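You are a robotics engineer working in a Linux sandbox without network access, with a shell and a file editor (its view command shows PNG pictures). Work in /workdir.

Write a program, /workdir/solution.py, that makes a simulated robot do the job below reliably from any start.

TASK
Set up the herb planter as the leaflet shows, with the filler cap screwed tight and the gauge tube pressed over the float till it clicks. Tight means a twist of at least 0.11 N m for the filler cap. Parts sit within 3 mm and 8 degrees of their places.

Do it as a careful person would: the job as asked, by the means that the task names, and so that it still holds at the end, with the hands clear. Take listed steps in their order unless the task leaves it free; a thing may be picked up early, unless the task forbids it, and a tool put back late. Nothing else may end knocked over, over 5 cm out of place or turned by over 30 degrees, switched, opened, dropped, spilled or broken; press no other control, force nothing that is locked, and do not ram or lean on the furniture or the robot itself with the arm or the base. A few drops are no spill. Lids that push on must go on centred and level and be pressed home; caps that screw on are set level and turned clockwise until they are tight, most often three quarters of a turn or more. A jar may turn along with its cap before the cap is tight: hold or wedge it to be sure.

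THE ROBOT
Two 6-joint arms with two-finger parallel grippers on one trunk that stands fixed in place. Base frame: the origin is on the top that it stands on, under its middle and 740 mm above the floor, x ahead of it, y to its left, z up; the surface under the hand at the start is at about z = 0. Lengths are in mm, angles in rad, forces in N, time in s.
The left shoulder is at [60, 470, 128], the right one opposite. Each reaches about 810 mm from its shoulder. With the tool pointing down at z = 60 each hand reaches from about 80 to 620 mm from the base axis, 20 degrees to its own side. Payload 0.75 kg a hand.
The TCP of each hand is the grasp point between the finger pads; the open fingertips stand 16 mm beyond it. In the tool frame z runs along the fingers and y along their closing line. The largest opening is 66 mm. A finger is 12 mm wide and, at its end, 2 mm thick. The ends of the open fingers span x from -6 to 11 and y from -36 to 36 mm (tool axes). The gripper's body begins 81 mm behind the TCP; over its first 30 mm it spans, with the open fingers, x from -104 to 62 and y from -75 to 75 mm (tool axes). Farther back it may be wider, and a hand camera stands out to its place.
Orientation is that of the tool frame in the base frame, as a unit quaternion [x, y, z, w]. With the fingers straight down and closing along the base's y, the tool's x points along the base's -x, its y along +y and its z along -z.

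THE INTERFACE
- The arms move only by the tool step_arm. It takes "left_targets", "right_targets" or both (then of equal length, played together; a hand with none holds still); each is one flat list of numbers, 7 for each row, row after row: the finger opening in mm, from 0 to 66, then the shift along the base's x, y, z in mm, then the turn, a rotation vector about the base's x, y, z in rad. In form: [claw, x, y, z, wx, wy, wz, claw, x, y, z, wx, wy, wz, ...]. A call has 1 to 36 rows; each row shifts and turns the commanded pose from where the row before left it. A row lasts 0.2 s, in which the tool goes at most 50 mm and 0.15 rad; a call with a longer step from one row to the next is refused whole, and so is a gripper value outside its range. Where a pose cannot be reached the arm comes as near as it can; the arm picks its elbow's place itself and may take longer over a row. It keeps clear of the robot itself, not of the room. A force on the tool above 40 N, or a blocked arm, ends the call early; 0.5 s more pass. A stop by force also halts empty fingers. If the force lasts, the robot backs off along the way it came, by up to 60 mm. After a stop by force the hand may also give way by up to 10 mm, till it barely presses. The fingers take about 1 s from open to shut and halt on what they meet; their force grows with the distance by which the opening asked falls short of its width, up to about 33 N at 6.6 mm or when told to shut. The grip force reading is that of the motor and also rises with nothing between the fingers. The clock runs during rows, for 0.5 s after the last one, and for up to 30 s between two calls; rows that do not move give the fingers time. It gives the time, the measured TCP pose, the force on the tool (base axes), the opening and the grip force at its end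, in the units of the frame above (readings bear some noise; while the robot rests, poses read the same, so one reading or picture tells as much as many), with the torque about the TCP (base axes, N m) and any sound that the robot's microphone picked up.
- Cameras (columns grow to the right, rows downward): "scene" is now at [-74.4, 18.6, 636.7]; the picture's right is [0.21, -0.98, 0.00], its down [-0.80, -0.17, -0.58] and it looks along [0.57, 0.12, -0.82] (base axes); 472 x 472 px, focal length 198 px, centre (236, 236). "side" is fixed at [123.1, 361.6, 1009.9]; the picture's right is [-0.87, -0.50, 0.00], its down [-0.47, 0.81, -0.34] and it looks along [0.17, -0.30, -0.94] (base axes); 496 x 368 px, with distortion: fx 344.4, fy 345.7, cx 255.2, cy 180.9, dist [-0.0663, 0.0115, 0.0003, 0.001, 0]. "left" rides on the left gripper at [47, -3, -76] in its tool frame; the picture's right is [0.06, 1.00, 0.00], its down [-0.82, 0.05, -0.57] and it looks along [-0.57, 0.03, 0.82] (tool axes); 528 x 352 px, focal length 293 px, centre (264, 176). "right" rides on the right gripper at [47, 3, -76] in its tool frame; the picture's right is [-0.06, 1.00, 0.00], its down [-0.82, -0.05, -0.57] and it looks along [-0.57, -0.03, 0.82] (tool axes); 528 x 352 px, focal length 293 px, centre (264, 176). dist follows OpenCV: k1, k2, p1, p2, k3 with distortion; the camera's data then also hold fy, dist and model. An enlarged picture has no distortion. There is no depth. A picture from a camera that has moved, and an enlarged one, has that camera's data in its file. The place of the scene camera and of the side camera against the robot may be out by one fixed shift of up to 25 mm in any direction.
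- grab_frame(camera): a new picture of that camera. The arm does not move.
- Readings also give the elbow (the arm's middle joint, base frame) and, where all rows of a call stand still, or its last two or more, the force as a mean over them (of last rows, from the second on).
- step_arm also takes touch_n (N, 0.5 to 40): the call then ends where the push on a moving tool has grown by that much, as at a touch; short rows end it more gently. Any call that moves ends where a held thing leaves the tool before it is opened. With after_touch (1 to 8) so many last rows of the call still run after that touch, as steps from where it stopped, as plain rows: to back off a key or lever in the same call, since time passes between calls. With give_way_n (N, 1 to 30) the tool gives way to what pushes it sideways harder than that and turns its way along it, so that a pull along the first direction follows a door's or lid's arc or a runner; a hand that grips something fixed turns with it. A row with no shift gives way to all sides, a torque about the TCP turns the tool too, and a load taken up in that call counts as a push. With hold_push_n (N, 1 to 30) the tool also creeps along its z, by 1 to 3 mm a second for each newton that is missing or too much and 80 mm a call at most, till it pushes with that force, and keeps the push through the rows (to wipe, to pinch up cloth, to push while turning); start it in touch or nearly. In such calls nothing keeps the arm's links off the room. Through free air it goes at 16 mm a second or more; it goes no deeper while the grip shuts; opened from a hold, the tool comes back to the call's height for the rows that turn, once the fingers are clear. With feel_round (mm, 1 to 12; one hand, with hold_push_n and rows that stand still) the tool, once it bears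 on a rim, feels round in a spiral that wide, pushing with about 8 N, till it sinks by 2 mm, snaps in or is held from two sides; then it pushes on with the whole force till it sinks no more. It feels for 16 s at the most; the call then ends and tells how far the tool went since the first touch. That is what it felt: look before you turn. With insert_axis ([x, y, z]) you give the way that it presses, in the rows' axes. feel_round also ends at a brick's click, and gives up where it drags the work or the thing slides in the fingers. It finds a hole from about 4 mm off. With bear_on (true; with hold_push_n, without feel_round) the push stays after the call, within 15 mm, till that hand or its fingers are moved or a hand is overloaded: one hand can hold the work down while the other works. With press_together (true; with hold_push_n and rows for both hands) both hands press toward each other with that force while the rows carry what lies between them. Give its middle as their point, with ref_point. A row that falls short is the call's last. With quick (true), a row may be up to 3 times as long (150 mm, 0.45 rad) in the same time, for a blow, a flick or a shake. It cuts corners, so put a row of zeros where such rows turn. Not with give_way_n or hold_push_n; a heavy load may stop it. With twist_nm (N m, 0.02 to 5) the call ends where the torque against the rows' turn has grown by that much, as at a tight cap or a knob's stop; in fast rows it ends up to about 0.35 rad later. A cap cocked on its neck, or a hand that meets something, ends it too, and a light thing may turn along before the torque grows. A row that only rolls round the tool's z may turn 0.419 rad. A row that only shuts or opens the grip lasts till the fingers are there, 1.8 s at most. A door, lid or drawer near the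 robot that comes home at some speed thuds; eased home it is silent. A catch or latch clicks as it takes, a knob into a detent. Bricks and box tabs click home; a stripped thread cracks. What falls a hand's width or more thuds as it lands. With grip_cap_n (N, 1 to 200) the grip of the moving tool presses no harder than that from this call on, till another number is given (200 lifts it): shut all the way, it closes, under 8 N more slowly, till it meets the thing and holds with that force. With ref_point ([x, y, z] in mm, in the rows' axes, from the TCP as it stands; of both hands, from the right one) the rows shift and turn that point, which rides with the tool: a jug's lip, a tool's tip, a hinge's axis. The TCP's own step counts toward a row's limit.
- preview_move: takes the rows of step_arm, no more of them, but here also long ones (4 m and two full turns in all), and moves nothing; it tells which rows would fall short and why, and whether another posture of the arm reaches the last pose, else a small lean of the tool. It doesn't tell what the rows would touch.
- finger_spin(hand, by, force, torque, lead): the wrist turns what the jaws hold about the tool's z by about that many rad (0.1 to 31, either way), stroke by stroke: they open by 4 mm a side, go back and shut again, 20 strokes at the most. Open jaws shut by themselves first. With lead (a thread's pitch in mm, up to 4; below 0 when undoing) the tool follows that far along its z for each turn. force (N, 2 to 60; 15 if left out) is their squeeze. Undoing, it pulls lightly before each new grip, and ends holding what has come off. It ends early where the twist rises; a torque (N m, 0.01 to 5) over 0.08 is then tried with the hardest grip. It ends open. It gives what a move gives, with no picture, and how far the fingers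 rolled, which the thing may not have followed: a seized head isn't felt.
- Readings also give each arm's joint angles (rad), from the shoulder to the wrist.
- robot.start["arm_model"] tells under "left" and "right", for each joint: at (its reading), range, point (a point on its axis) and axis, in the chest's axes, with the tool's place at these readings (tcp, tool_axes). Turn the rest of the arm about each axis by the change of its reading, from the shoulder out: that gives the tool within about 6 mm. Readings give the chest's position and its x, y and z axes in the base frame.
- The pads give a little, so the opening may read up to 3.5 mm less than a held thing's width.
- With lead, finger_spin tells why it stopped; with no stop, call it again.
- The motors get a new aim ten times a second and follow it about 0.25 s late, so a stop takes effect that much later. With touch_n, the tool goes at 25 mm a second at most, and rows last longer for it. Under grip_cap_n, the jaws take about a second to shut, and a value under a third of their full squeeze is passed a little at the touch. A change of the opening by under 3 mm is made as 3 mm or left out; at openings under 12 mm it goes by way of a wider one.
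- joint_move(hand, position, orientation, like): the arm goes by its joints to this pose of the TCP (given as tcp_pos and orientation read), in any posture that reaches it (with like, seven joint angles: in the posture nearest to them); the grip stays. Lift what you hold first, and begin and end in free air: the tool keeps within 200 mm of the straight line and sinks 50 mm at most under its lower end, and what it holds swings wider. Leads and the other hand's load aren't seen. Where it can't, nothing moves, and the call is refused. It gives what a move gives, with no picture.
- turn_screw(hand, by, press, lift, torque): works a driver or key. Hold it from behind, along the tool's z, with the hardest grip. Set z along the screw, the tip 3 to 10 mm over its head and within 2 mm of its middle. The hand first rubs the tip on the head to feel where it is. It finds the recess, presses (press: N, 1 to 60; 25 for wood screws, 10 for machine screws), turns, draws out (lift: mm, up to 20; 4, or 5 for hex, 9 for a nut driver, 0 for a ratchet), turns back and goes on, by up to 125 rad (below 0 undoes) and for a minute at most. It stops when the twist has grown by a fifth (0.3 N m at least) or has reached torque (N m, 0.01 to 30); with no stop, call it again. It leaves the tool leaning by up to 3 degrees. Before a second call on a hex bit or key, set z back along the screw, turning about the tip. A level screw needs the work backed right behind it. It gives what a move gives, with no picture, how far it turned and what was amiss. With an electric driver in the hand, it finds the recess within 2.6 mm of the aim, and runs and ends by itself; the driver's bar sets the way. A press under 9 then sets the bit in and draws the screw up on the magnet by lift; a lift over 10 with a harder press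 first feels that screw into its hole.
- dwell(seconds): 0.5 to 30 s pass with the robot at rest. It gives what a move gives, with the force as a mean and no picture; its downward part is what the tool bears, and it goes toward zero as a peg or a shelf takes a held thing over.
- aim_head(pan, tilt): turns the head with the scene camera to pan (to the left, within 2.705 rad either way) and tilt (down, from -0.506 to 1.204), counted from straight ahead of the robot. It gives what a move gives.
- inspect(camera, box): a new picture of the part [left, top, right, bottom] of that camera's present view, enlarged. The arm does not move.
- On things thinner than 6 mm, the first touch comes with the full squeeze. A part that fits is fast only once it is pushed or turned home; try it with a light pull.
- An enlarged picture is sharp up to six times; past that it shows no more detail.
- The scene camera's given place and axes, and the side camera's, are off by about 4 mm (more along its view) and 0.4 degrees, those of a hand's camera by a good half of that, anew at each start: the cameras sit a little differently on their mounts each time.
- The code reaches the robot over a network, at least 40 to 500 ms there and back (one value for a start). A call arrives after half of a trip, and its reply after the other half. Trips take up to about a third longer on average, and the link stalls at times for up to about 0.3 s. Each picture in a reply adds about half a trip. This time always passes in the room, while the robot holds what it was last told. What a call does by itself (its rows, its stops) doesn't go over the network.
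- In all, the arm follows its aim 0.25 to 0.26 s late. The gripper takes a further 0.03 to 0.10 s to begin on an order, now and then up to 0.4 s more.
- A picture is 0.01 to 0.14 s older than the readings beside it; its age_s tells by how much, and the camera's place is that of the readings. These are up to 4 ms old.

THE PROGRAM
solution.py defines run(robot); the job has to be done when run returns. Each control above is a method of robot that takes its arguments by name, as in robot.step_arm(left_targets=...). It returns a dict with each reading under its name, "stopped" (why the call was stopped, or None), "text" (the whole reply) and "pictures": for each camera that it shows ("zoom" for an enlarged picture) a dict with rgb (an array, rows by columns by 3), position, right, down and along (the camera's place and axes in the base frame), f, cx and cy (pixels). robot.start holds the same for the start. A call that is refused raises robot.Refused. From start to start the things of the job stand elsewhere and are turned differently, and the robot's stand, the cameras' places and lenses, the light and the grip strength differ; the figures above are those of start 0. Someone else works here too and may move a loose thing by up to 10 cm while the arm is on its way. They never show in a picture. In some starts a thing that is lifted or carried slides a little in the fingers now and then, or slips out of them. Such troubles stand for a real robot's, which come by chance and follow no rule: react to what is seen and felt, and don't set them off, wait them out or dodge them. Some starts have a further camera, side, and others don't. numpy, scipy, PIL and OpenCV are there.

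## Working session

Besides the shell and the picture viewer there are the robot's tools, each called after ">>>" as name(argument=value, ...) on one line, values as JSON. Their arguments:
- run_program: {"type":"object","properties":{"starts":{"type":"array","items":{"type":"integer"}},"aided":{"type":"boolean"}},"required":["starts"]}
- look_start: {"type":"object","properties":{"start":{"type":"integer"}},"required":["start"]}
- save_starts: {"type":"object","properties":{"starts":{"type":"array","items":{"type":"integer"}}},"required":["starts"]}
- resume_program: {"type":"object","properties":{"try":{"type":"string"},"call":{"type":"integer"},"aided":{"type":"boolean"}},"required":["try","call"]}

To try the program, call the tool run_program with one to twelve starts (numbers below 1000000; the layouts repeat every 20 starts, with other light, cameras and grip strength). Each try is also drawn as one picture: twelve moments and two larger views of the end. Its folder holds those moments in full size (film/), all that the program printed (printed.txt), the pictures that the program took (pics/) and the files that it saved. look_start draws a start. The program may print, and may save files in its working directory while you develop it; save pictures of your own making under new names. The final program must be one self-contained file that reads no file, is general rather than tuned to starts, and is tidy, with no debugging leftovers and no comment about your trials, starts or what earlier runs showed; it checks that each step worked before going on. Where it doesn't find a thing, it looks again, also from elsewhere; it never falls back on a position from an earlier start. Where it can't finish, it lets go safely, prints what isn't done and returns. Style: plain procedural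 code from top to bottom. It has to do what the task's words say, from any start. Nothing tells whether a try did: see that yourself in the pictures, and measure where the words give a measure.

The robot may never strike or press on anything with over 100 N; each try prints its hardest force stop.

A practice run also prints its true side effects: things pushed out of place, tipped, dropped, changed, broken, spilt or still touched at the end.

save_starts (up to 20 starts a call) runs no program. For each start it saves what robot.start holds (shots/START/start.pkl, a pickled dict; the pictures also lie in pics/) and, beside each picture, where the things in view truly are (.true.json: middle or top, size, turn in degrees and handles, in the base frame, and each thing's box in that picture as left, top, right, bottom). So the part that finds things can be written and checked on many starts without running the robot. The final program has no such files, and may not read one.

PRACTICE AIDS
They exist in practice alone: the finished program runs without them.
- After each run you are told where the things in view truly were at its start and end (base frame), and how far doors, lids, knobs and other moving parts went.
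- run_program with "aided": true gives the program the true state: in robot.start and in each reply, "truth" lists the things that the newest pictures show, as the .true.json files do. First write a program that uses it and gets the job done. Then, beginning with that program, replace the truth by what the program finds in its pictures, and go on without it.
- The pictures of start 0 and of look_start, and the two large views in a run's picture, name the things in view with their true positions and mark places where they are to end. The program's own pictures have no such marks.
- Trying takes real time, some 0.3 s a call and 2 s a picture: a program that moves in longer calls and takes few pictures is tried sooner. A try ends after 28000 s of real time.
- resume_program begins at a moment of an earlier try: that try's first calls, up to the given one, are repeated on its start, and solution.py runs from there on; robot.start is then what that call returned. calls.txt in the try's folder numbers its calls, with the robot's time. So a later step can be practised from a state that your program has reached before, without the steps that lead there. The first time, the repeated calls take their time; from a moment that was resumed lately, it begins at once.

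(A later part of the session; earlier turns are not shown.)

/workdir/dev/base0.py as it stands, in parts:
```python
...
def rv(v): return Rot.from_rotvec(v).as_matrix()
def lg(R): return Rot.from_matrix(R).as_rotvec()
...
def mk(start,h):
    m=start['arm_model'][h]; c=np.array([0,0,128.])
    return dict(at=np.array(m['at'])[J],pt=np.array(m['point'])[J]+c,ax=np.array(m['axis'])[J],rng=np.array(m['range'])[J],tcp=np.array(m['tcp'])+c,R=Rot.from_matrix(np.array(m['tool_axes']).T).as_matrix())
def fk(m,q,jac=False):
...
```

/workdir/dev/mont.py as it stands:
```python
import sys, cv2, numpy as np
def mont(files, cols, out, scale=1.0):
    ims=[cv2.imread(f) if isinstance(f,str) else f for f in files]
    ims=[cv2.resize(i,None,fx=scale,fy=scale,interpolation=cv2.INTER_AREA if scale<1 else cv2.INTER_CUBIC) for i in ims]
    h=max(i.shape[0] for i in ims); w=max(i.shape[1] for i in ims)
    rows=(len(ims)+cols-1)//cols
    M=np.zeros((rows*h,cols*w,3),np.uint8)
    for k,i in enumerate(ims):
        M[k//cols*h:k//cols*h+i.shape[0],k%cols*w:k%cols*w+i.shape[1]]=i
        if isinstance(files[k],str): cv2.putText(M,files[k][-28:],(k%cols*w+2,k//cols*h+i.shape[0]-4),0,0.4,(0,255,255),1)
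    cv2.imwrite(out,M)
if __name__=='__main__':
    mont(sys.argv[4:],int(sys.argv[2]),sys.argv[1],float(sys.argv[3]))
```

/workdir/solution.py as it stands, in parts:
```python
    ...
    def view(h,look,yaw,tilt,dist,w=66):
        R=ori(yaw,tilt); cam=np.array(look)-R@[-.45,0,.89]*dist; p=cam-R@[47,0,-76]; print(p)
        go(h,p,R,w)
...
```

View /tmp/m.png

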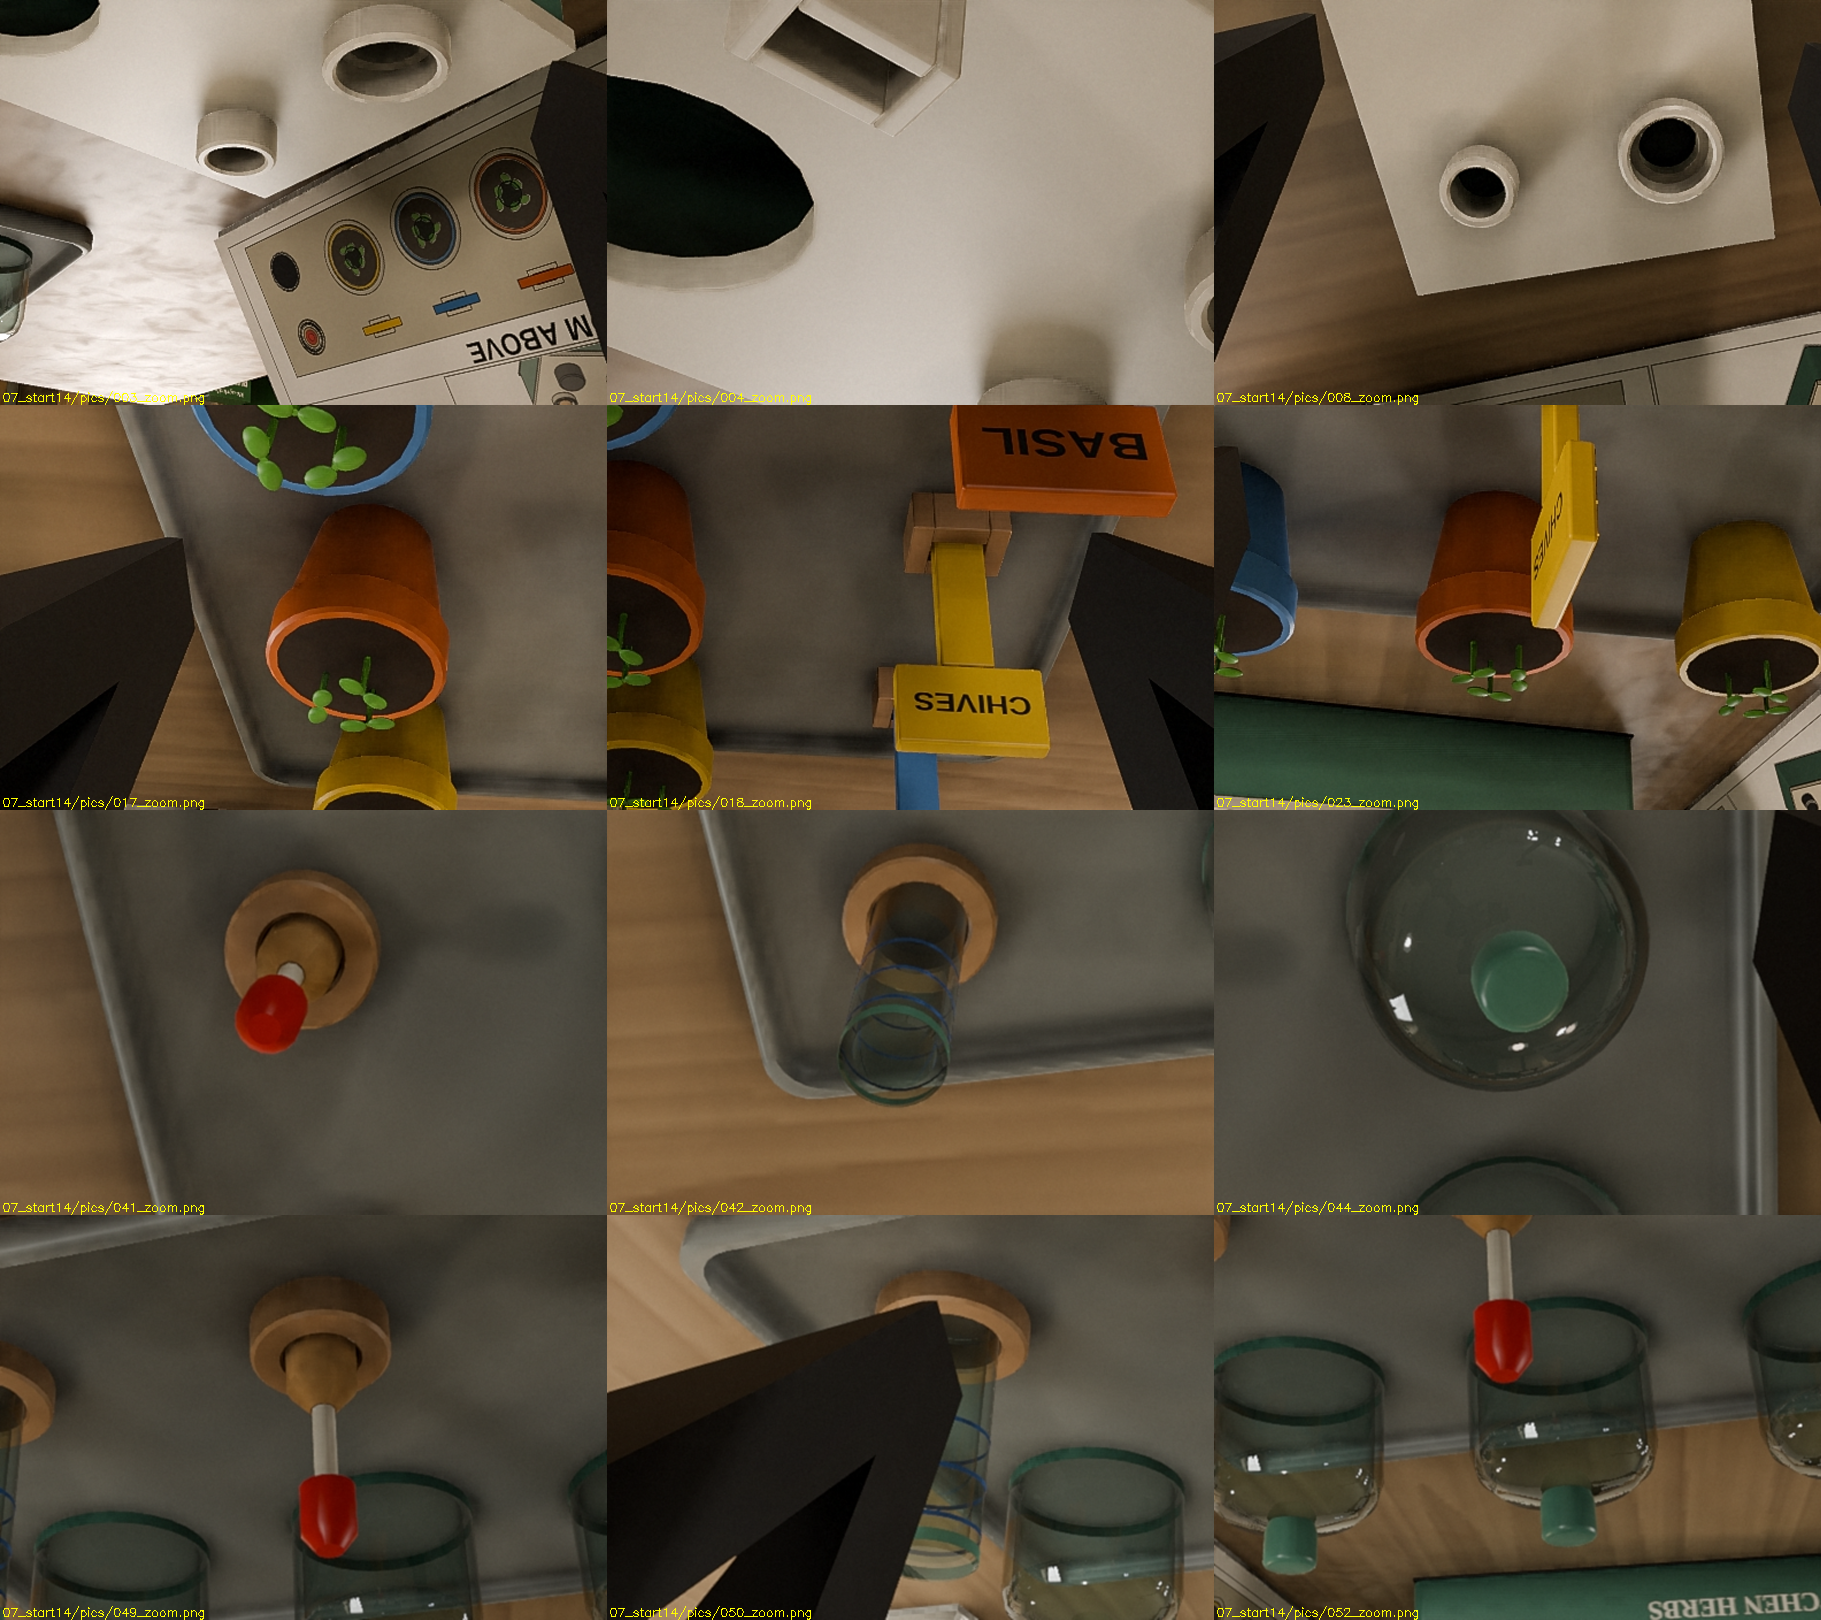

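View /tmp/m2.png

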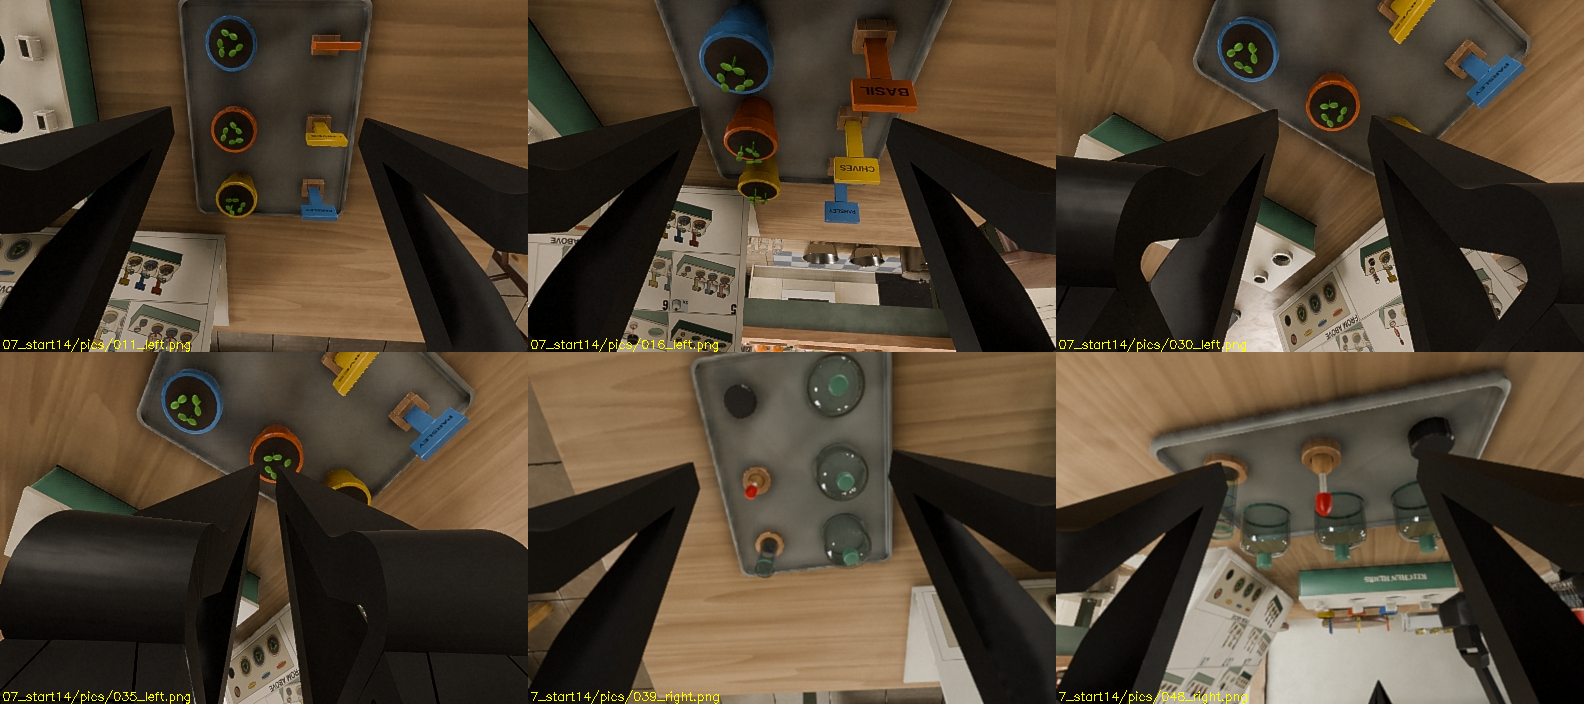

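```bash
cd /workdir
cat > dev/ba.py <<'E'
import sys; sys.path.insert(0,'/workdir/dev')
from base0 import *
from scipy.optimize import least_squares
from scipy.ndimage import gaussian_filter1d
np.set_printoptions(precision=2,suppress=True,linewidth=200)
G=dict(W=56,zd=56,t=4,hr=22.4,hy=-16,hx=-35,dx=70,sy=37,sa=7.6,sb=3.6,nx=110,ny=-26,nz=68,nr=8,cx=110,cy=28,cz=66,cr=11.5)
def circ(c,r,n):
    a=np.arange(n)*2*np.pi/n; O=np.c_[np.cos(a),np.sin(a),0*a]
    return np.array(c)+r*O,O
def rect(c,a,b,step,m=.8):
    P=[];O=[]
    for o,t,h,l in(([1,0],[0,1],a,b),([-1,0],[0,1],a,b),([0,1],[1,0],b,a),([0,-1],[1,0],b,a)):
        for s in np.linspace(-l+m,l-m,int(2*l/step)+2): P.append(np.array(c)+[o[0]*h+t[0]*s,o[1]*h+t[1]*s,0]); O.append([*o,0])
    return np.array(P,float),np.array(O,float)
def rectn(c,a,b,na,nb,m):
    P=[];O=[]
    for o,t,h,l,n in(([1,0],[0,1],a,b,nb),([-1,0],[0,1],a,b,nb),([0,1],[1,0],b,a,na),([0,-1],[1,0],b,a,na)):
        s=np.linspace(-l+m,l-m,n); P.append(np.array(c)+np.c_[o[0]*h+t[0]*s,o[1]*h+t[1]*s,0*s]); O.append(np.tile([*o,0.],(n,1)))
    return np.vstack(P),np.vstack(O)
def model(g,eye):
    out=[]
    P,O=rectn([0,0,g['zd']],145,g['W'],60,24,3); P[((eye-P)*O).sum(1)>0,2]-=g['t']; out.append((P,O))
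    for k in(-1,0,1):
        P,O=circ([g['hx']+k*g['dx'],g['hy'],g['zd']],g['hr'],40); P[((eye-P)*O).sum(1)<0,2]-=g['t']; out.append((P,-O))
        P,O=rectn([g['hx']+k*g['dx'],g['sy'],70],g['sa'],g['sb'],7,3,1.5); out.append((P,-O))
    P,O=circ([g['nx'],g['ny'],g['nz']],g['nr'],24); out.append((P,-O))
    P,O=circ([g['cx'],g['cy'],g['cz']],g['cr'],24); out.append((P,-O))
    return np.vstack([o[0] for o in out]),np.vstack([o[1] for o in out])
def proj(c,R,p,P):
    d=(P-p)@R; return np.array([c['cx']-.5,c['cy']-.5])+c['f']*d[:,:2]/np.maximum(d[:,2:],1)
def normals(c,R,p,P,O):
    u=proj(c,R,p,P); t=proj(c,R,p,P+.01*np.cross([0,0,1],O))-u; o=proj(c,R,p,P+.01*O)-u
    n=np.c_[t[:,1],-t[:,0]]; n/=np.linalg.norm(n,axis=1)[:,None]+1e-12; return u,n*np.sign((n*o).sum(1))[:,None]
def samp(F,u): return cv2.remap(F,u[...,0].astype('f'),u[...,1].astype('f'),cv2.INTER_LINEAR,borderValue=np.nan)
def search(F,u,n,rg):
    s=np.arange(-rg-1.5,rg+1.6,.5); pr=samp(F,u[:,None]+n[:,None]*s[None,:,None])
    g=pr[:,:-4]-pr[:,4:]; s=s[2:-2]; g=np.nan_to_num(g,nan=-1); k=np.argmax(g[:,1:-1]*np.exp(-.3*(s[1:-1]/rg)**2),1)+1; i=np.arange(len(k))
    a,b,cc=g[i,k-1],g[i,k],g[i,k+1]; ok=(b>12)&(b>=a)&(b>=cc)&(np.minimum(a,cc)>0)
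    return s[k]+.25*(a-cc)/np.minimum(a-2*b+cc,-1e-6),ok
def fit(c,R,p,F,g,coarse=True):
    if coarse:
        P,O=model(g,p); best=None; Fb=cv2.GaussianBlur(F,(0,0),1.0)
        sh=np.stack(np.meshgrid(np.arange(-45,46,3),np.arange(-45,46,3)),-1).reshape(-1,2)
        for roll in(-.06,-.03,0,.03,.06):
            u,n=normals(c,R@rv([0,0,roll]),p,P,O)
            sc=np.nansum(np.clip(samp(Fb,u+sh[:,None]-4*n)-samp(Fb,u+sh[:,None]+4*n),-30,50),1)
            k=sc.argmax()
            if best is None or sc[k]>best[0]: best=sc[k],sh[k],roll
        R=R@rv([0,0,best[2]])@rv([best[1][1]/c['f'],-best[1][0]/c['f'],0])
    for rg in ((12,8,6,4,3,2,2) if coarse else (2,2)):
        P,O=model(g,p); u,n=normals(c,R,p,P,O); d,ok=search(F,u,n,rg); U=(u+d[:,None]*n)[ok]; N=n[ok]
        f=lambda x:np.r_[((proj(c,rv(x[3:])@R,p+x[:3],P[ok])-U)*N).sum(1),x[:3]/10,x[3:]*10]
        s=least_squares(f,np.zeros(6),loss='cauchy',f_scale=rg/6,x_scale=[1,1,1,.01,.01,.01]); R=rv(s.x[3:])@R; p=p+s.x[:3]
    return dict(c=c,R=R,p=p,U=U,N=N,ok=ok,med=np.median(np.abs(s.fun)),sd=np.sqrt(np.diag(np.linalg.inv(s.jac.T@s.jac)))*.3)
if __name__=='__main__':
    V=[]
    for run in('006_start8','006_start12'):
        D=pickle.load(open(f'runs/{run}/log.pkl','rb')); pl=[t for t in D['start']['truth'] if t['name']=='herb planter'][0]
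        Rp=rv([0,0,np.radians(pl['yaw'])]); pp=np.array([*pl['centre'][:2],0])
        for h in('left','right'):
            L=[l for l in D['log'] if l['h']==h and 'pic' in l]
            mask=cv2.dilate((np.percentile([l['pic']['rgb'].max(2) for l in L],70,axis=0)<75).astype('u1'),np.ones((7,7)))>0
            prev=mk(D['start'],h)['at']
            for l in L:
                c=l['pic']; F=cv2.GaussianBlur(c['rgb'].astype('f')@np.array([.2,.3,.5],'f'),(0,0),.6); F[mask]=np.nan
                R0=Rot.from_matrix(np.c_[c['right'],c['down'],c['along']]).as_matrix()
                v=fit(c,Rp.T@R0,Rp.T@(c['position']-pp),F,G); v.update(F=F,run=run,h=h,Rp=Rp,pp=pp,R0=R0,r=l['r'],dq=l['cmd']-prev,m=mk(D['start'],h)); prev=l['cmd']; V.append(v)
    K=list(G)
    for it in range(3):
        good=[v for v in V if v['med']<.35 and v['ok'].sum()>120]; H=np.eye(len(K))*1e-3; b=np.zeros(len(K))
        for v in good:
            def f(x):
                g={k:G[k]+x[6+i] for i,k in enumerate(K)}
                return ((proj(v['c'],rv(x[3:6])@v['R'],v['p']+x[:3],model(g,v['p'])[0][v['ok']])-v['U'])*v['N']).sum(1)
            n=6+len(K); r=f(np.zeros(n)); Jc=np.array([(f(np.eye(n)[i]*1e-4)-r)/1e-4 for i in range(n)]).T; w=1/(1+(r/.4)**2)
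            A=Jc.T@(Jc*w[:,None]); y=Jc.T@(w*r); S=A[6:,:6]@np.linalg.inv(A[:6,:6]); H+=A[6:,6:]-S@A[:6,6:]; b+=y[6:]-S@y[:6]
        x=-np.linalg.solve(H,b)
        for i,k in enumerate(K): G[k]+=x[i]
        print(len(good),len(V),np.median([v['med'] for v in good]),{k:round(float(G[k]),2) for k in K})
        for v in V: v.update(fit(v['c'],v['R'],v['p'],v['F'],G,False))
    for v in V: v.pop('F'); v['c']={k:x for k,x in v['c'].items() if k!='rgb'}
    pickle.dump(V,open('dev/poses.pkl','wb'))
    for v in V[:12]+V[48:56]: print(v['ok'].sum(),round(v['med'],2),v['Rp']@v['p']+v['pp']-v['c']['position'],np.degrees(lg(v['Rp']@v['R']@v['R0'].T)),v['sd'][:3].max().round(2))
E
time python3 dev/ba.py
```

```text
86 96 0.2181797304037348 {'W': 56.07, 'zd': 56.07, 't': 5.3, 'hr': 22.04, 'hy': -16.01, 'hx': -34.93, 'dx': 69.96, 'sy': 36.97, 'sa': 7.25, 'sb': 3.26, 'nx': 110.03, 'ny': -25.93, 'nz': 66.1, 'nr': 7.76, 'cx': 110.08, 'cy': 28.76, 'cz': 64.25, 'cr': 11.31}
95 96 0.11241628391702133 {'W': 56.08, 'zd': 56.13, 't': 5.63, 'hr': 22.0, 'hy': -15.98, 'hx': -34.93, 'dx': 69.95, 'sy': 37.0, 'sa': 7.21, 'sb': 3.21, 'nx': 110.03, 'ny': -25.92, 'nz': 65.73, 'nr': 7.72, 'cx': 110.07, 'cy': 28.93, 'cz': 63.86, 'cr': 11.27}
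95 96 0.09270550618583151 {'W': 56.08, 'zd': 56.15, 't': 5.71, 'hr': 21.99, 'hy': -15.98, 'hx': -34.93, 'dx': 69.95, 'sy': 37.01, 'sa': 7.19, 'sb': 3.2, 'nx': 110.04, 'ny': -25.92, 'nz': 65.63, 'nr': 7.7, 'cx': 110.07, 'cy': 28.99, 'cz': 63.74, 'cr': 11.25}
208 0.13 [-3.61 -2.26  0.14] [-2.42  0.82  1.86] 0.24
238 0.09 [-1.49 -3.1   1.58] [-1.85  0.34  1.96] 0.34
246 0.09 [-4.31 -0.37  0.34] [-1.65  0.12  2.1 ] 0.34
294 0.11 [-0.31 -2.24  1.57] [-1.72  0.81  1.69] 0.8
267 0.1 [-1.63 -2.81  1.64] [-1.77  0.55  1.67] 0.65
303 0.1 [-4.14 -0.5   1.17] [-1.49  0.33  1.9 ] 0.55
292 0.09 [-4.85 -0.86  1.02] [-1.83  0.65  1.69] 0.39
185 0.07 [-2.6  -3.36  0.9 ] [-2.04  0.2   1.92] 0.26
217 0.08 [-0.46  1.07 -1.24] [-1.58  0.56  1.72] 0.27
348 0.08 [-2.31 -1.76  2.6 ] [-1.67  0.75  1.74] 0.52
247 0.09 [ 0.23  0.61 -1.5 ] [-1.54  0.24  2.26] 0.18
255 0.09 [-1.36 -3.7   2.49] [-1.64  0.54  2.29] 0.31
194 0.13 [-3.63 -6.02 -0.44] [-2.28 -0.04  4.37] 0.24
224 0.09 [-0.03 -2.41  0.46] [-1.38 -0.62  4.82] 0.33
233 0.08 [-3.26 -5.9  -1.74] [ 0.24 -0.72  4.9 ] 0.39
167 0.08 [-0.47 -3.97 -0.15] [-1.58 -1.16  4.61] 0.27
210 0.09 [-3.69  1.03  0.72] [-0.11 -0.84  5.15] 0.23
257 0.09 [ 0.42 -2.93  0.55] [-0.81  0.26  5.08] 0.29
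240 0.09 [-5.98 -4.6  -0.82] [-0.69 -0.69  4.99] 0.29
337 0.1 [-6.08 -3.08 -2.47] [-0.77 -2.06  4.23] 0.51
real	0m16.535s
user	0m15.913s
sys	0m1.584s
```

```bash
cd /workdir
cat > dev/err.py <<'E'
import sys; sys.path.insert(0,'/workdir/dev')
from base0 import *
np.set_printoptions(precision=2,suppress=True,linewidth=200)
V=[v for v in pickle.load(open('dev/poses.pkl','rb')) if v['med']<.2 and v['sd'][:3].max()<.7]
for run in('006_start8','006_start12'):
  for h in('left',):
    W=[v for v in V if v['run']==run and v['h']==h]; B={};Y=[];JJ=[]
    for v in W:
        q=np.array(v['r'][h+'_joint angles'])[J]; p,R,Jm=fk(v['m'],q,True)
        E=v['Rp']@v['R']@v['R0'].T; pt=v['Rp']@v['p']+v['pp']+E@(p-v['c']['position'])
        Sx=np.diag([1,1,1,200,200,200.]); Y.append(Sx@np.r_[pt-p,lg(E)])
        def tq(x): return (Jm[:3]+np.cross(Jm[3:].T,x-p).T)[2]/300
        g=tq(p-R[:,2]*120); g2=tq(p-R[:,2]*120-R[:,0]*30)-g
        sk=lambda a:np.cross(np.eye(3),a)
        f=dict(off=Jm,mount=np.block([[R,np.zeros((3,3))],[np.zeros((3,3)),R]]),base=np.block([[np.eye(3),-sk(p-v['pp'])],[np.zeros((3,3)),np.eye(3)]]),grav=(Jm*g)[:,1:5],back=Jm*np.sign(v['dq']),grav2=(Jm*g2)[:,3:5],gs=(Jm*np.tanh((g+.3*g2)*40))[:,3:5])
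        for k in f: B.setdefault(k,[]).append(Sx@f[k])
        JJ.append((Sx@Jm,g,g2,v['dq']))
    y=np.concatenate(Y); print(run,len(W))
    for ks in(['off'],['off','mount'],['off','mount','grav'],['off','mount','grav','back'],['off','mount','grav','grav2'],['off','mount','grav','grav2','gs'],['off','mount','grav','grav2','gs','back'],['off','mount','grav','grav2','gs','back','base']):
        A=np.hstack([np.vstack(B[k]) for k in ks]); x=np.linalg.lstsq(A,y,rcond=1e-6)[0]; r=(y-A@x).reshape(-1,6)
        print(ks,r.std(0)*[1,1,1,.286,.286,.286])
        if ks[-1]=='back' and len(ks)>4:
            print('off',x[:6]*1000,'mount',x[6:9],x[9:12]*1000,'rest',x[12:]*1000)
            e=(y-A[:,:12]@x[:12]).reshape(-1,6)
            rows=np.array([np.r_[np.linalg.solve(j[0],ee)*1000,j[1][3:5]*300,j[2][3:5]*300,np.sign(j[3])] for j,ee in zip(JJ,e)])
    if run=='006_start8': print(rows[np.argsort(rows[:,6])][:,[0,10,5,15,3,6,8,13]].round(0))
E
python3 dev/err.py
```

```text
006_start8 34
['off'] [1.83 1.93 0.75 0.1  0.13 0.12]
['off', 'mount'] [0.36 0.56 0.68 0.07 0.08 0.1 ]
['off', 'mount', 'grav'] [0.31 0.45 0.42 0.09 0.09 0.1 ]
['off', 'mount', 'grav', 'back'] [0.31 0.4  0.4  0.1  0.09 0.09]
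['off', 'mount', 'grav', 'grav2'] [0.31 0.43 0.42 0.1  0.09 0.09]
['off', 'mount', 'grav', 'grav2', 'gs'] [0.29 0.43 0.42 0.09 0.09 0.09]
['off', 'mount', 'grav', 'grav2', 'gs', 'back'] [0.29 0.39 0.41 0.1  0.09 0.09]
off [ -3.24 -15.96  34.48  26.63 -16.29 128.51] mount [2.95 0.75 3.52] [ 1.52  1.3  97.54] rest [ -2.83  29.71 -27.73 -56.53  32.9   28.27  -0.97   0.96   0.13  -0.28  -0.85   0.18  -0.39  -0.27]
['off', 'mount', 'grav', 'grav2', 'gs', 'back', 'base'] [0.23 0.16 0.23 0.06 0.07 0.04]
[[  0.   1.  -3.   1.  -0. -20. -26.  -1.]
 [  1.   1.   1.   1.  -2. -16. -29.  -1.]
 [  2.  -1.   0.   1.  -2. -12. -24.  -1.]
 [ -1.   1.   2.  -1.   4. -11.  15.  -1.]
 [  5.   1.   5.  -1.  -6.  -9. -12.  -1.]
 [ -1.   1.  -3.  -1.   5.  -7.  29.  -1.]
 [ -1.  -1.  -1.  -1.   5.  -7.  29.   1.]
 [  2.  -1.   2.   1.   0.  -7.  17.   1.]
 [  0.  -1.  -0.   1.  -2.  -3. -20.  -1.]
 [  0.  -1.  -2.  -1.   3.  -3.  18.  -1.]
 [ -1.  -1.   0.  -1.   3.  -1.  29.  -1.]
 [  1.  -1.   0.   1.  -2.  -1. -17.   1.]
 [ -0.   1.   3.  -1.  -1.  -0. -18.  -1.]
 [ -0.   1.   3.  -1.   0.   0.   4.  -1.]
 [  2.  -1.   1.  -1.  -2.   0.   3.  -1.]
 [  2.   1.   3.   1.  -4.   1. -27.  -1.]
 [ -2.  -1.   0.  -1.   4.   1.  26.  -1.]
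 [  1.  -1.   1.  -1.  -3.   2.  -3.   1.]
 [ -1.  -1.   0.   1.  -0.   4. -15.   1.]
 [ -1.   1.  -1.   1.   1.   4. -10.   1.]
 [ -1.   1.  -0.  -1.  -1.   4.  -5.  -1.]
 [  1.   1.  -1.   1.  -3.   4. -19.  -1.]
 [  0.   1.  -3.   1.  -3.  10. -23.  -1.]
 [ -2.   1.  -0.   1.  -2.  11. -24.  -1.]
 [ -0.  -1.  -2.  -1.  -3.  11. -17.   1.]
 [ -1.  -1.  -1.  -1.  -1.  12.  13.  -1.]
 [ -2.  -1.  -3.  -1.   2.  14.  26.  -1.]
 [ -0.   1.  -1.   1.  -4.  14. -25.   1.]
 [ -1.  -1.  -9.  -1.  -1.  16.  27.   1.]
 [ -1.  -1.  -2.  -1.  -4.  16. -24.   1.]
 [ -2.  -1.  -3.  -1.  -3.  19. -22.   1.]
 [ -2.  -1.  -1.  -1.   2.  21.  27.   1.]
 [ -2.  -1.  -3.   1.  -4.  24. -28.   1.]
 [ -3.   1.  -5.   1.  -4.  24. -28.   1.]]
006_start12 35
['off'] [0.76 0.68 0.61 0.26 0.21 0.06]
['off', 'mount'] [0.47 0.65 0.63 0.13 0.12 0.04]
['off', 'mount', 'grav'] [0.39 0.6  0.39 0.18 0.11 0.04]
['off', 'mount', 'grav', 'back'] [0.39 0.56 0.38 0.18 0.11 0.05]
['off', 'mount', 'grav', 'grav2'] [0.39 0.6  0.39 0.18 0.11 0.04]
['off', 'mount', 'grav', 'grav2', 'gs'] [0.39 0.6  0.39 0.18 0.11 0.04]
['off', 'mount', 'grav', 'grav2', 'gs', 'back'] [0.39 0.55 0.38 0.18 0.11 0.05]
off [  6.84 -15.84  19.66   4.31 -27.45  84.09] mount [0.73 0.32 0.12] [-2.36  5.79 -7.24] rest [ -4.45   5.06 -28.76 -12.98  11.6   11.05   0.12   0.04   0.37   0.1   -0.28  -0.32   0.08   0.03]
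['off', 'mount', 'grav', 'grav2', 'gs', 'back', 'base'] [0.22 0.11 0.15 0.04 0.08 0.02]
```

```bash
cd /workdir
cat > solution.py <<'E'
import numpy as np, cv2
def proj(c,p):
    d=np.array(p,float)-c['position']
    return np.array([c['cx']+c['f']*(d@c['right'])/(d@c['along']),c['cy']+c['f']*(d@c['down'])/(d@c['along'])])
def run(robot):
    S=robot.start; c=S['pictures']['scene']
    a=(np.array([330,640,260])-S['left_tcp_pos'])/16; b=(np.array([330,-560,260])-S['right_tcp_pos'])/16
    robot.step_arm(left_targets=[66,*a,0,0,0]*16,right_targets=[66,*b,0,0,0]*16)
    for p,r in(([560,60,60],200),([350,110,50],210),([350,400,40],170),([350,-240,40],180)):
        u=proj(c,p); s=r*c['f']/((np.array(p)-c['position'])@c['along'])
        robot.inspect(camera='scene',box=[int(u[0]-s),int(u[1]-s),int(u[0]+s),int(u[1]+s)])
E
```

```text
(no output)
```

>>> run_program(starts=[2,3,7,13,18,19], aided=true)

```text
start 2: the program ran to its end; ended at 4 s after 5 calls; force stops 0; side effects: none; picture: runs/008_start2/film.png
truly, at the start (base frame, mm): herb planter middle [363.0, 149.0, 35.0], turned 163.0 degrees; orange basil pot middle [364.0, 344.0, 35.0], turned -93.0 degrees; orange basil marker middle [284.0, 444.0, 45.0], turned -93.0 degrees; small cloche middle [467.0, -176.0, 37.0], turned -91.0 degrees; blue parsley pot middle [279.0, 349.0, 35.0], turned -93.0 degrees; blue parsley marker middle [454.0, 435.0, 45.0], turned -93.0 degrees; small cloche middle [382.0, -174.0, 37.0], turned -91.0 degrees; yellow chives pot middle [449.0, 340.0, 35.0], turned -93.0 degrees; yellow chives marker middle [369.0, 439.0, 45.0], turned -93.0 degrees; small cloche middle [297.0, -172.0, 37.0], turned -91.0 degrees; red-tipped float middle [380.0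, -269.0, 35.0], turned -91.0 degrees; gauge tube middle [465.0, -271.0, 38.0], turned -91.0 degrees; filler cap middle [295.0, -267.0, 13.0], turned -91.0 degrees; grey parts tray middle [381.0, -214.0, 8.0], turned -91.0 degrees; planter leaflet middle [630.0, 100.0, 133.0], turned -90.0 degrees; grey parts tray middle [366.0, 384.0, 10.0], turned -93.0 degrees
truly, at the end (base frame, mm): herb planter middle [363.0, 149.0, 35.0], turned 163.0 degrees; orange basil pot middle [364.0, 344.0, 35.0], turned -93.0 degrees; orange basil marker middle [284.0, 444.0, 45.0], turned -93.0 degrees; small cloche middle [467.0, -176.0, 37.0], turned -91.0 degrees; blue parsley pot middle [279.0, 349.0, 35.0], turned -93.0 degrees; blue parsley marker middle [454.0, 435.0, 45.0], turned -93.0 degrees; small cloche middle [382.0, -174.0, 37.0], turned -91.0 degrees; yellow chives pot middle [449.0, 340.0, 35.0], turned -93.0 degrees; yellow chives marker middle [369.0, 439.0, 45.0], turned -93.0 degrees; small cloche middle [297.0, -172.0, 37.0], turned -91.0 degrees; red-tipped float middle [380.0, -269.0, 35.0], turned -91.0 degrees; gauge tube middle [465.0, -271.0, 38.0], turned -91.0 degrees; filler cap middle [295.0, -267.0, 13.0], turned -91.0 degrees; grey parts tray middle [366.0, 384.0, 10.0], turned -93.0 degrees; grey parts tray middle [381.0, -214.0, 8.0], turned -91.0 degrees

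start 3: the program ran to its end; ended at 4 s after 5 calls; force stops 0; side effects: none; picture: runs/008_start3/film.png
truly, at the start (base frame, mm): herb planter middle [387.0, 110.0, 35.0], turned -98.0 degrees; orange basil pot middle [368.0, 348.0, 35.0], turned -92.0 degrees; orange basil marker middle [286.0, 446.0, 45.0], turned -92.0 degrees; small cloche middle [445.0, -150.0, 37.0], turned -90.0 degrees; blue parsley pot middle [283.0, 351.0, 35.0], turned -92.0 degrees; blue parsley marker middle [456.0, 440.0, 45.0], turned -92.0 degrees; small cloche middle [360.0, -150.0, 37.0], turned -90.0 degrees; yellow chives pot middle [453.0, 345.0, 35.0], turned -92.0 degrees; yellow chives marker middle [371.0, 443.0, 45.0], turned -92.0 degrees; small cloche middle [275.0, -150.0, 37.0], turned -90.0 degrees; red-tipped float middle [360.0, -245.0, 35.0], turned -90.0 degrees; gauge tube middle [445.0, -245.0, 38.0], turned -90.0 degrees; filler cap middle [275.0, -245.0, 13.0], turned -90.0 degrees; planter leaflet middle [621.0, 138.0, 133.0], turned -88.0 degrees; grey parts tray middle [360.0, -190.0, 8.0], turned -90.0 degrees; grey parts tray middle [369.0, 388.0, 10.0], turned -92.0 degrees
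truly, at the end (base frame, mm): herb planter middle [387.0, 110.0, 35.0], turned -98.0 degrees; orange basil pot middle [368.0, 348.0, 35.0], turned -92.0 degrees; orange basil marker middle [286.0, 446.0, 45.0], turned -92.0 degrees; small cloche middle [445.0, -150.0, 37.0], turned -90.0 degrees; blue parsley pot middle [283.0, 351.0, 35.0], turned -92.0 degrees; blue parsley marker middle [456.0, 440.0, 45.0], turned -92.0 degrees; small cloche middle [360.0, -150.0, 37.0], turned -90.0 degrees; yellow chives pot middle [453.0, 345.0, 35.0], turned -92.0 degrees; yellow chives marker middle [371.0, 443.0, 45.0], turned -92.0 degrees; small cloche middle [275.0, -150.0, 37.0], turned -90.0 degrees; red-tipped float middle [360.0, -245.0, 35.0], turned -90.0 degrees; gauge tube middle [445.0, -245.0, 38.0], turned -90.0 degrees; filler cap middle [275.0, -245.0, 13.0], turned -90.0 degrees; grey parts tray middle [369.0, 388.0, 10.0], turned -92.0 degrees

start 7: the program ran to its end; ended at 4 s after 5 calls; force stops 0; side effects: none; picture: runs/008_start7/film.png
truly, at the start (base frame, mm): herb planter middle [293.0, 181.0, 35.0], turned -2.0 degrees; orange basil pot middle [360.0, 358.0, 35.0], turned -89.0 degrees; orange basil marker middle [273.0, 451.0, 45.0], turned -89.0 degrees; small cloche middle [445.0, -150.0, 37.0], turned -90.0 degrees; blue parsley pot middle [275.0, 356.0, 35.0], turned -89.0 degrees; blue parsley marker middle [443.0, 455.0, 45.0], turned -89.0 degrees; small cloche middle [360.0, -150.0, 37.0], turned -90.0 degrees; yellow chives pot middle [445.0, 360.0, 35.0], turned -89.0 degrees; yellow chives marker middle [358.0, 453.0, 45.0], turned -89.0 degrees; small cloche middle [275.0, -150.0, 37.0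], turned -90.0 degrees; red-tipped float middle [360.0, -245.0, 35.0], turned -90.0 degrees; gauge tube middle [445.0, -245.0, 38.0], turned -90.0 degrees; filler cap middle [275.0, -245.0, 13.0], turned -90.0 degrees; grey parts tray middle [360.0, -190.0, 8.0], turned -90.0 degrees; planter leaflet middle [610.0, 122.0, 133.0], turned -89.0 degrees; grey parts tray middle [359.0, 398.0, 10.0], turned -89.0 degrees
truly, at the end (base frame, mm): herb planter middle [293.0, 181.0, 35.0], turned -2.0 degrees; orange basil pot middle [360.0, 358.0, 35.0], turned -89.0 degrees; orange basil marker middle [273.0, 451.0, 45.0], turned -89.0 degrees; small cloche middle [445.0, -150.0, 37.0], turned -90.0 degrees; blue parsley pot middle [275.0, 356.0, 35.0], turned -89.0 degrees; blue parsley marker middle [443.0, 455.0, 45.0], turned -89.0 degrees; small cloche middle [360.0, -150.0, 37.0], turned -90.0 degrees; yellow chives pot middle [445.0, 360.0, 35.0], turned -89.0 degrees; yellow chives marker middle [358.0, 453.0, 45.0], turned -89.0 degrees; small cloche middle [275.0, -150.0, 37.0], turned -90.0 degrees; red-tipped float middle [360.0, -245.0, 35.0], turned -90.0 degrees; gauge tube middle [445.0, -245.0, 38.0], turned -90.0 degrees; filler cap middle [275.0, -245.0, 13.0], turned -90.0 degrees; grey parts tray middle [359.0, 398.0, 10.0], turned -89.0 degrees

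start 13: the program ran to its end; ended at 6 s after 5 calls; force stops 0; side effects: none; picture: runs/008_start13/film.png
truly, at the start (base frame, mm): herb planter middle [345.0, 120.0, 35.0], turned 10.0 degrees; orange basil pot middle [370.0, 335.0, 35.0], turned -92.0 degrees; orange basil marker middle [287.0, 432.0, 45.0], turned -92.0 degrees; small cloche middle [451.0, -217.0, 37.0], turned -84.0 degrees; blue parsley pot middle [285.0, 337.0, 35.0], turned -92.0 degrees; blue parsley marker middle [457.0, 428.0, 45.0], turned -92.0 degrees; small cloche middle [366.0, -225.0, 37.0], turned -84.0 degrees; yellow chives pot middle [455.0, 333.0, 35.0], turned -92.0 degrees; yellow chives marker middle [372.0, 430.0, 45.0], turned -92.0 degrees; small cloche middle [281.0, -234.0, 37.0], turned -84.0 degrees; red-tipped float middle [375.0, -320.0, 35.0], turned -84.0 degrees; gauge tube middle [460.0, -311.0, 38.0], turned -84.0 degrees; filler cap middle [291.0, -328.0, 13.0], turned -84.0 degrees; grey parts tray middle [370.0, -265.0, 8.0], turned -84.0 degrees; grey parts tray middle [371.0, 375.0, 10.0], turned -92.0 degrees
truly, at the end (base frame, mm): herb planter middle [345.0, 120.0, 35.0], turned 10.0 degrees; orange basil pot middle [370.0, 335.0, 35.0], turned -92.0 degrees; orange basil marker middle [287.0, 432.0, 45.0], turned -92.0 degrees; small cloche middle [451.0, -217.0, 37.0], turned -84.0 degrees; blue parsley pot middle [285.0, 337.0, 35.0], turned -92.0 degrees; blue parsley marker middle [457.0, 428.0, 45.0], turned -92.0 degrees; small cloche middle [366.0, -225.0, 37.0], turned -84.0 degrees; yellow chives pot middle [455.0, 333.0, 35.0], turned -92.0 degrees; yellow chives marker middle [372.0, 430.0, 45.0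], turned -92.0 degrees; small cloche middle [281.0, -234.0, 37.0], turned -84.0 degrees; red-tipped float middle [375.0, -320.0, 35.0], turned -84.0 degrees; gauge tube middle [460.0, -311.0, 38.0], turned -84.0 degrees; filler cap middle [291.0, -328.0, 13.0], turned -84.0 degrees; grey parts tray middle [371.0, 375.0, 10.0], turned -92.0 degrees; grey parts tray middle [370.0, -265.0, 8.0], turned -84.0 degrees

start 18: the program ran to its end; ended at 4 s after 5 calls; force stops 0; side effects: none; picture: runs/008_start18/film.png
truly, at the start (base frame, mm): herb planter middle [332.0, -4.0, 35.0], turned -97.0 degrees; orange basil pot middle [321.0, 268.0, 35.0], turned -87.0 degrees; orange basil marker middle [231.0, 358.0, 45.0], turned -87.0 degrees; small cloche middle [414.0, -286.0, 37.0], turned -97.0 degrees; blue parsley pot middle [236.0, 264.0, 35.0], turned -87.0 degrees; blue parsley marker middle [401.0, 367.0, 45.0], turned -87.0 degrees; small cloche middle [330.0, -276.0, 37.0], turned -97.0 degrees; yellow chives pot middle [406.0, 272.0, 35.0], turned -87.0 degrees; yellow chives marker middle [316.0, 363.0, 45.0], turned -87.0 degrees; small cloche middle [245.0, -265.0, 37.0], turned -97.0 degrees; red-tipped float middle [318.0, -370.0, 35.0], turned -97.0 degrees; gauge tube middle [402.0, -380.0, 38.0], turned -97.0 degrees; filler cap middle [234.0, -359.0, 13.0], turned -97.0 degrees; grey parts tray middle [325.0, -315.0, 8.0], turned -97.0 degrees; grey parts tray middle [319.0, 308.0, 10.0], turned -87.0 degrees
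truly, at the end (base frame, mm): herb planter middle [332.0, -4.0, 35.0], turned -97.0 degrees; orange basil pot middle [321.0, 268.0, 35.0], turned -87.0 degrees; orange basil marker middle [231.0, 358.0, 45.0], turned -87.0 degrees; small cloche middle [414.0, -286.0, 37.0], turned -97.0 degrees; blue parsley pot middle [236.0, 264.0, 35.0], turned -87.0 degrees; blue parsley marker middle [401.0, 367.0, 45.0], turned -87.0 degrees; small cloche middle [330.0, -276.0, 37.0], turned -97.0 degrees; yellow chives pot middle [406.0, 272.0, 35.0], turned -87.0 degrees; yellow chives marker middle [316.0, 363.0, 45.0], turned -87.0 degrees; small cloche middle [245.0, -265.0, 37.0], turned -97.0 degrees; red-tipped float middle [318.0, -370.0, 35.0], turned -97.0 degrees; gauge tube middle [402.0, -380.0, 38.0], turned -97.0 degrees; filler cap middle [234.0, -359.0, 13.0], turned -97.0 degrees; grey parts tray middle [325.0, -315.0, 8.0], turned -97.0 degrees; grey parts tray middle [319.0, 308.0, 10.0], turned -87.0 degrees

start 19: the program ran to its end; ended at 5 s after 5 calls; force stops 0; side effects: none; picture: runs/008_start19/film.png
truly, at the start (base frame, mm): herb planter middle [426.0, 94.0, 35.0], turned 80.0 degrees; orange basil pot middle [363.0, 372.0, 35.0], turned -95.0 degrees; orange basil marker middle [286.0, 473.0, 45.0], turned -95.0 degrees; small cloche middle [451.0, -156.0, 37.0], turned -91.0 degrees; blue parsley pot middle [278.0, 379.0, 35.0], turned -95.0 degrees; blue parsley marker middle [455.0, 459.0, 45.0], turned -95.0 degrees; small cloche middle [366.0, -154.0, 37.0], turned -91.0 degrees; yellow chives pot middle [447.0, 364.0, 35.0], turned -95.0 degrees; yellow chives marker middle [371.0, 466.0, 45.0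], turned -95.0 degrees; small cloche middle [281.0, -153.0, 37.0], turned -91.0 degrees; red-tipped float middle [365.0, -249.0, 35.0], turned -91.0 degrees; gauge tube middle [450.0, -251.0, 38.0], turned -91.0 degrees; filler cap middle [280.0, -248.0, 13.0], turned -91.0 degrees; grey parts tray middle [366.0, -194.0, 8.0], turned -91.0 degrees; grey parts tray middle [366.0, 411.0, 10.0], turned -95.0 degrees
truly, at the end (base frame, mm): herb planter middle [426.0, 94.0, 35.0], turned 80.0 degrees; orange basil pot middle [363.0, 372.0, 35.0], turned -95.0 degrees; orange basil marker middle [286.0, 473.0, 45.0], turned -95.0 degrees; small cloche middle [451.0, -156.0, 37.0], turned -91.0 degrees; blue parsley pot middle [278.0, 379.0, 35.0], turned -95.0 degrees; blue parsley marker middle [455.0, 459.0, 45.0], turned -95.0 degrees; small cloche middle [366.0, -154.0, 37.0], turned -91.0 degrees; yellow chives pot middle [447.0, 364.0, 35.0], turned -95.0 degrees; yellow chives marker middle [371.0, 466.0, 45.0], turned -95.0 degrees; small cloche middle [281.0, -153.0, 37.0], turned -91.0 degrees; red-tipped float middle [365.0, -249.0, 35.0], turned -91.0 degrees; gauge tube middle [450.0, -251.0, 38.0], turned -91.0 degrees; filler cap middle [280.0, -248.0, 13.0], turned -91.0 degrees; grey parts tray middle [366.0, 411.0, 10.0], turned -95.0 degrees; grey parts tray middle [366.0, -194.0, 8.0], turned -91.0 degrees
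```

```bash
cd /workdir; F=""; for k in 1 3 4; do for s in 2 3 7 13 18 19; do F="$F $(ls runs/008_start$s/pics/*zoom.png | sed -n ${k}p)"; done; done; python3 dev/mont.py /tmp/m.png 6 0.62 $F
```

```text
(no output)
```

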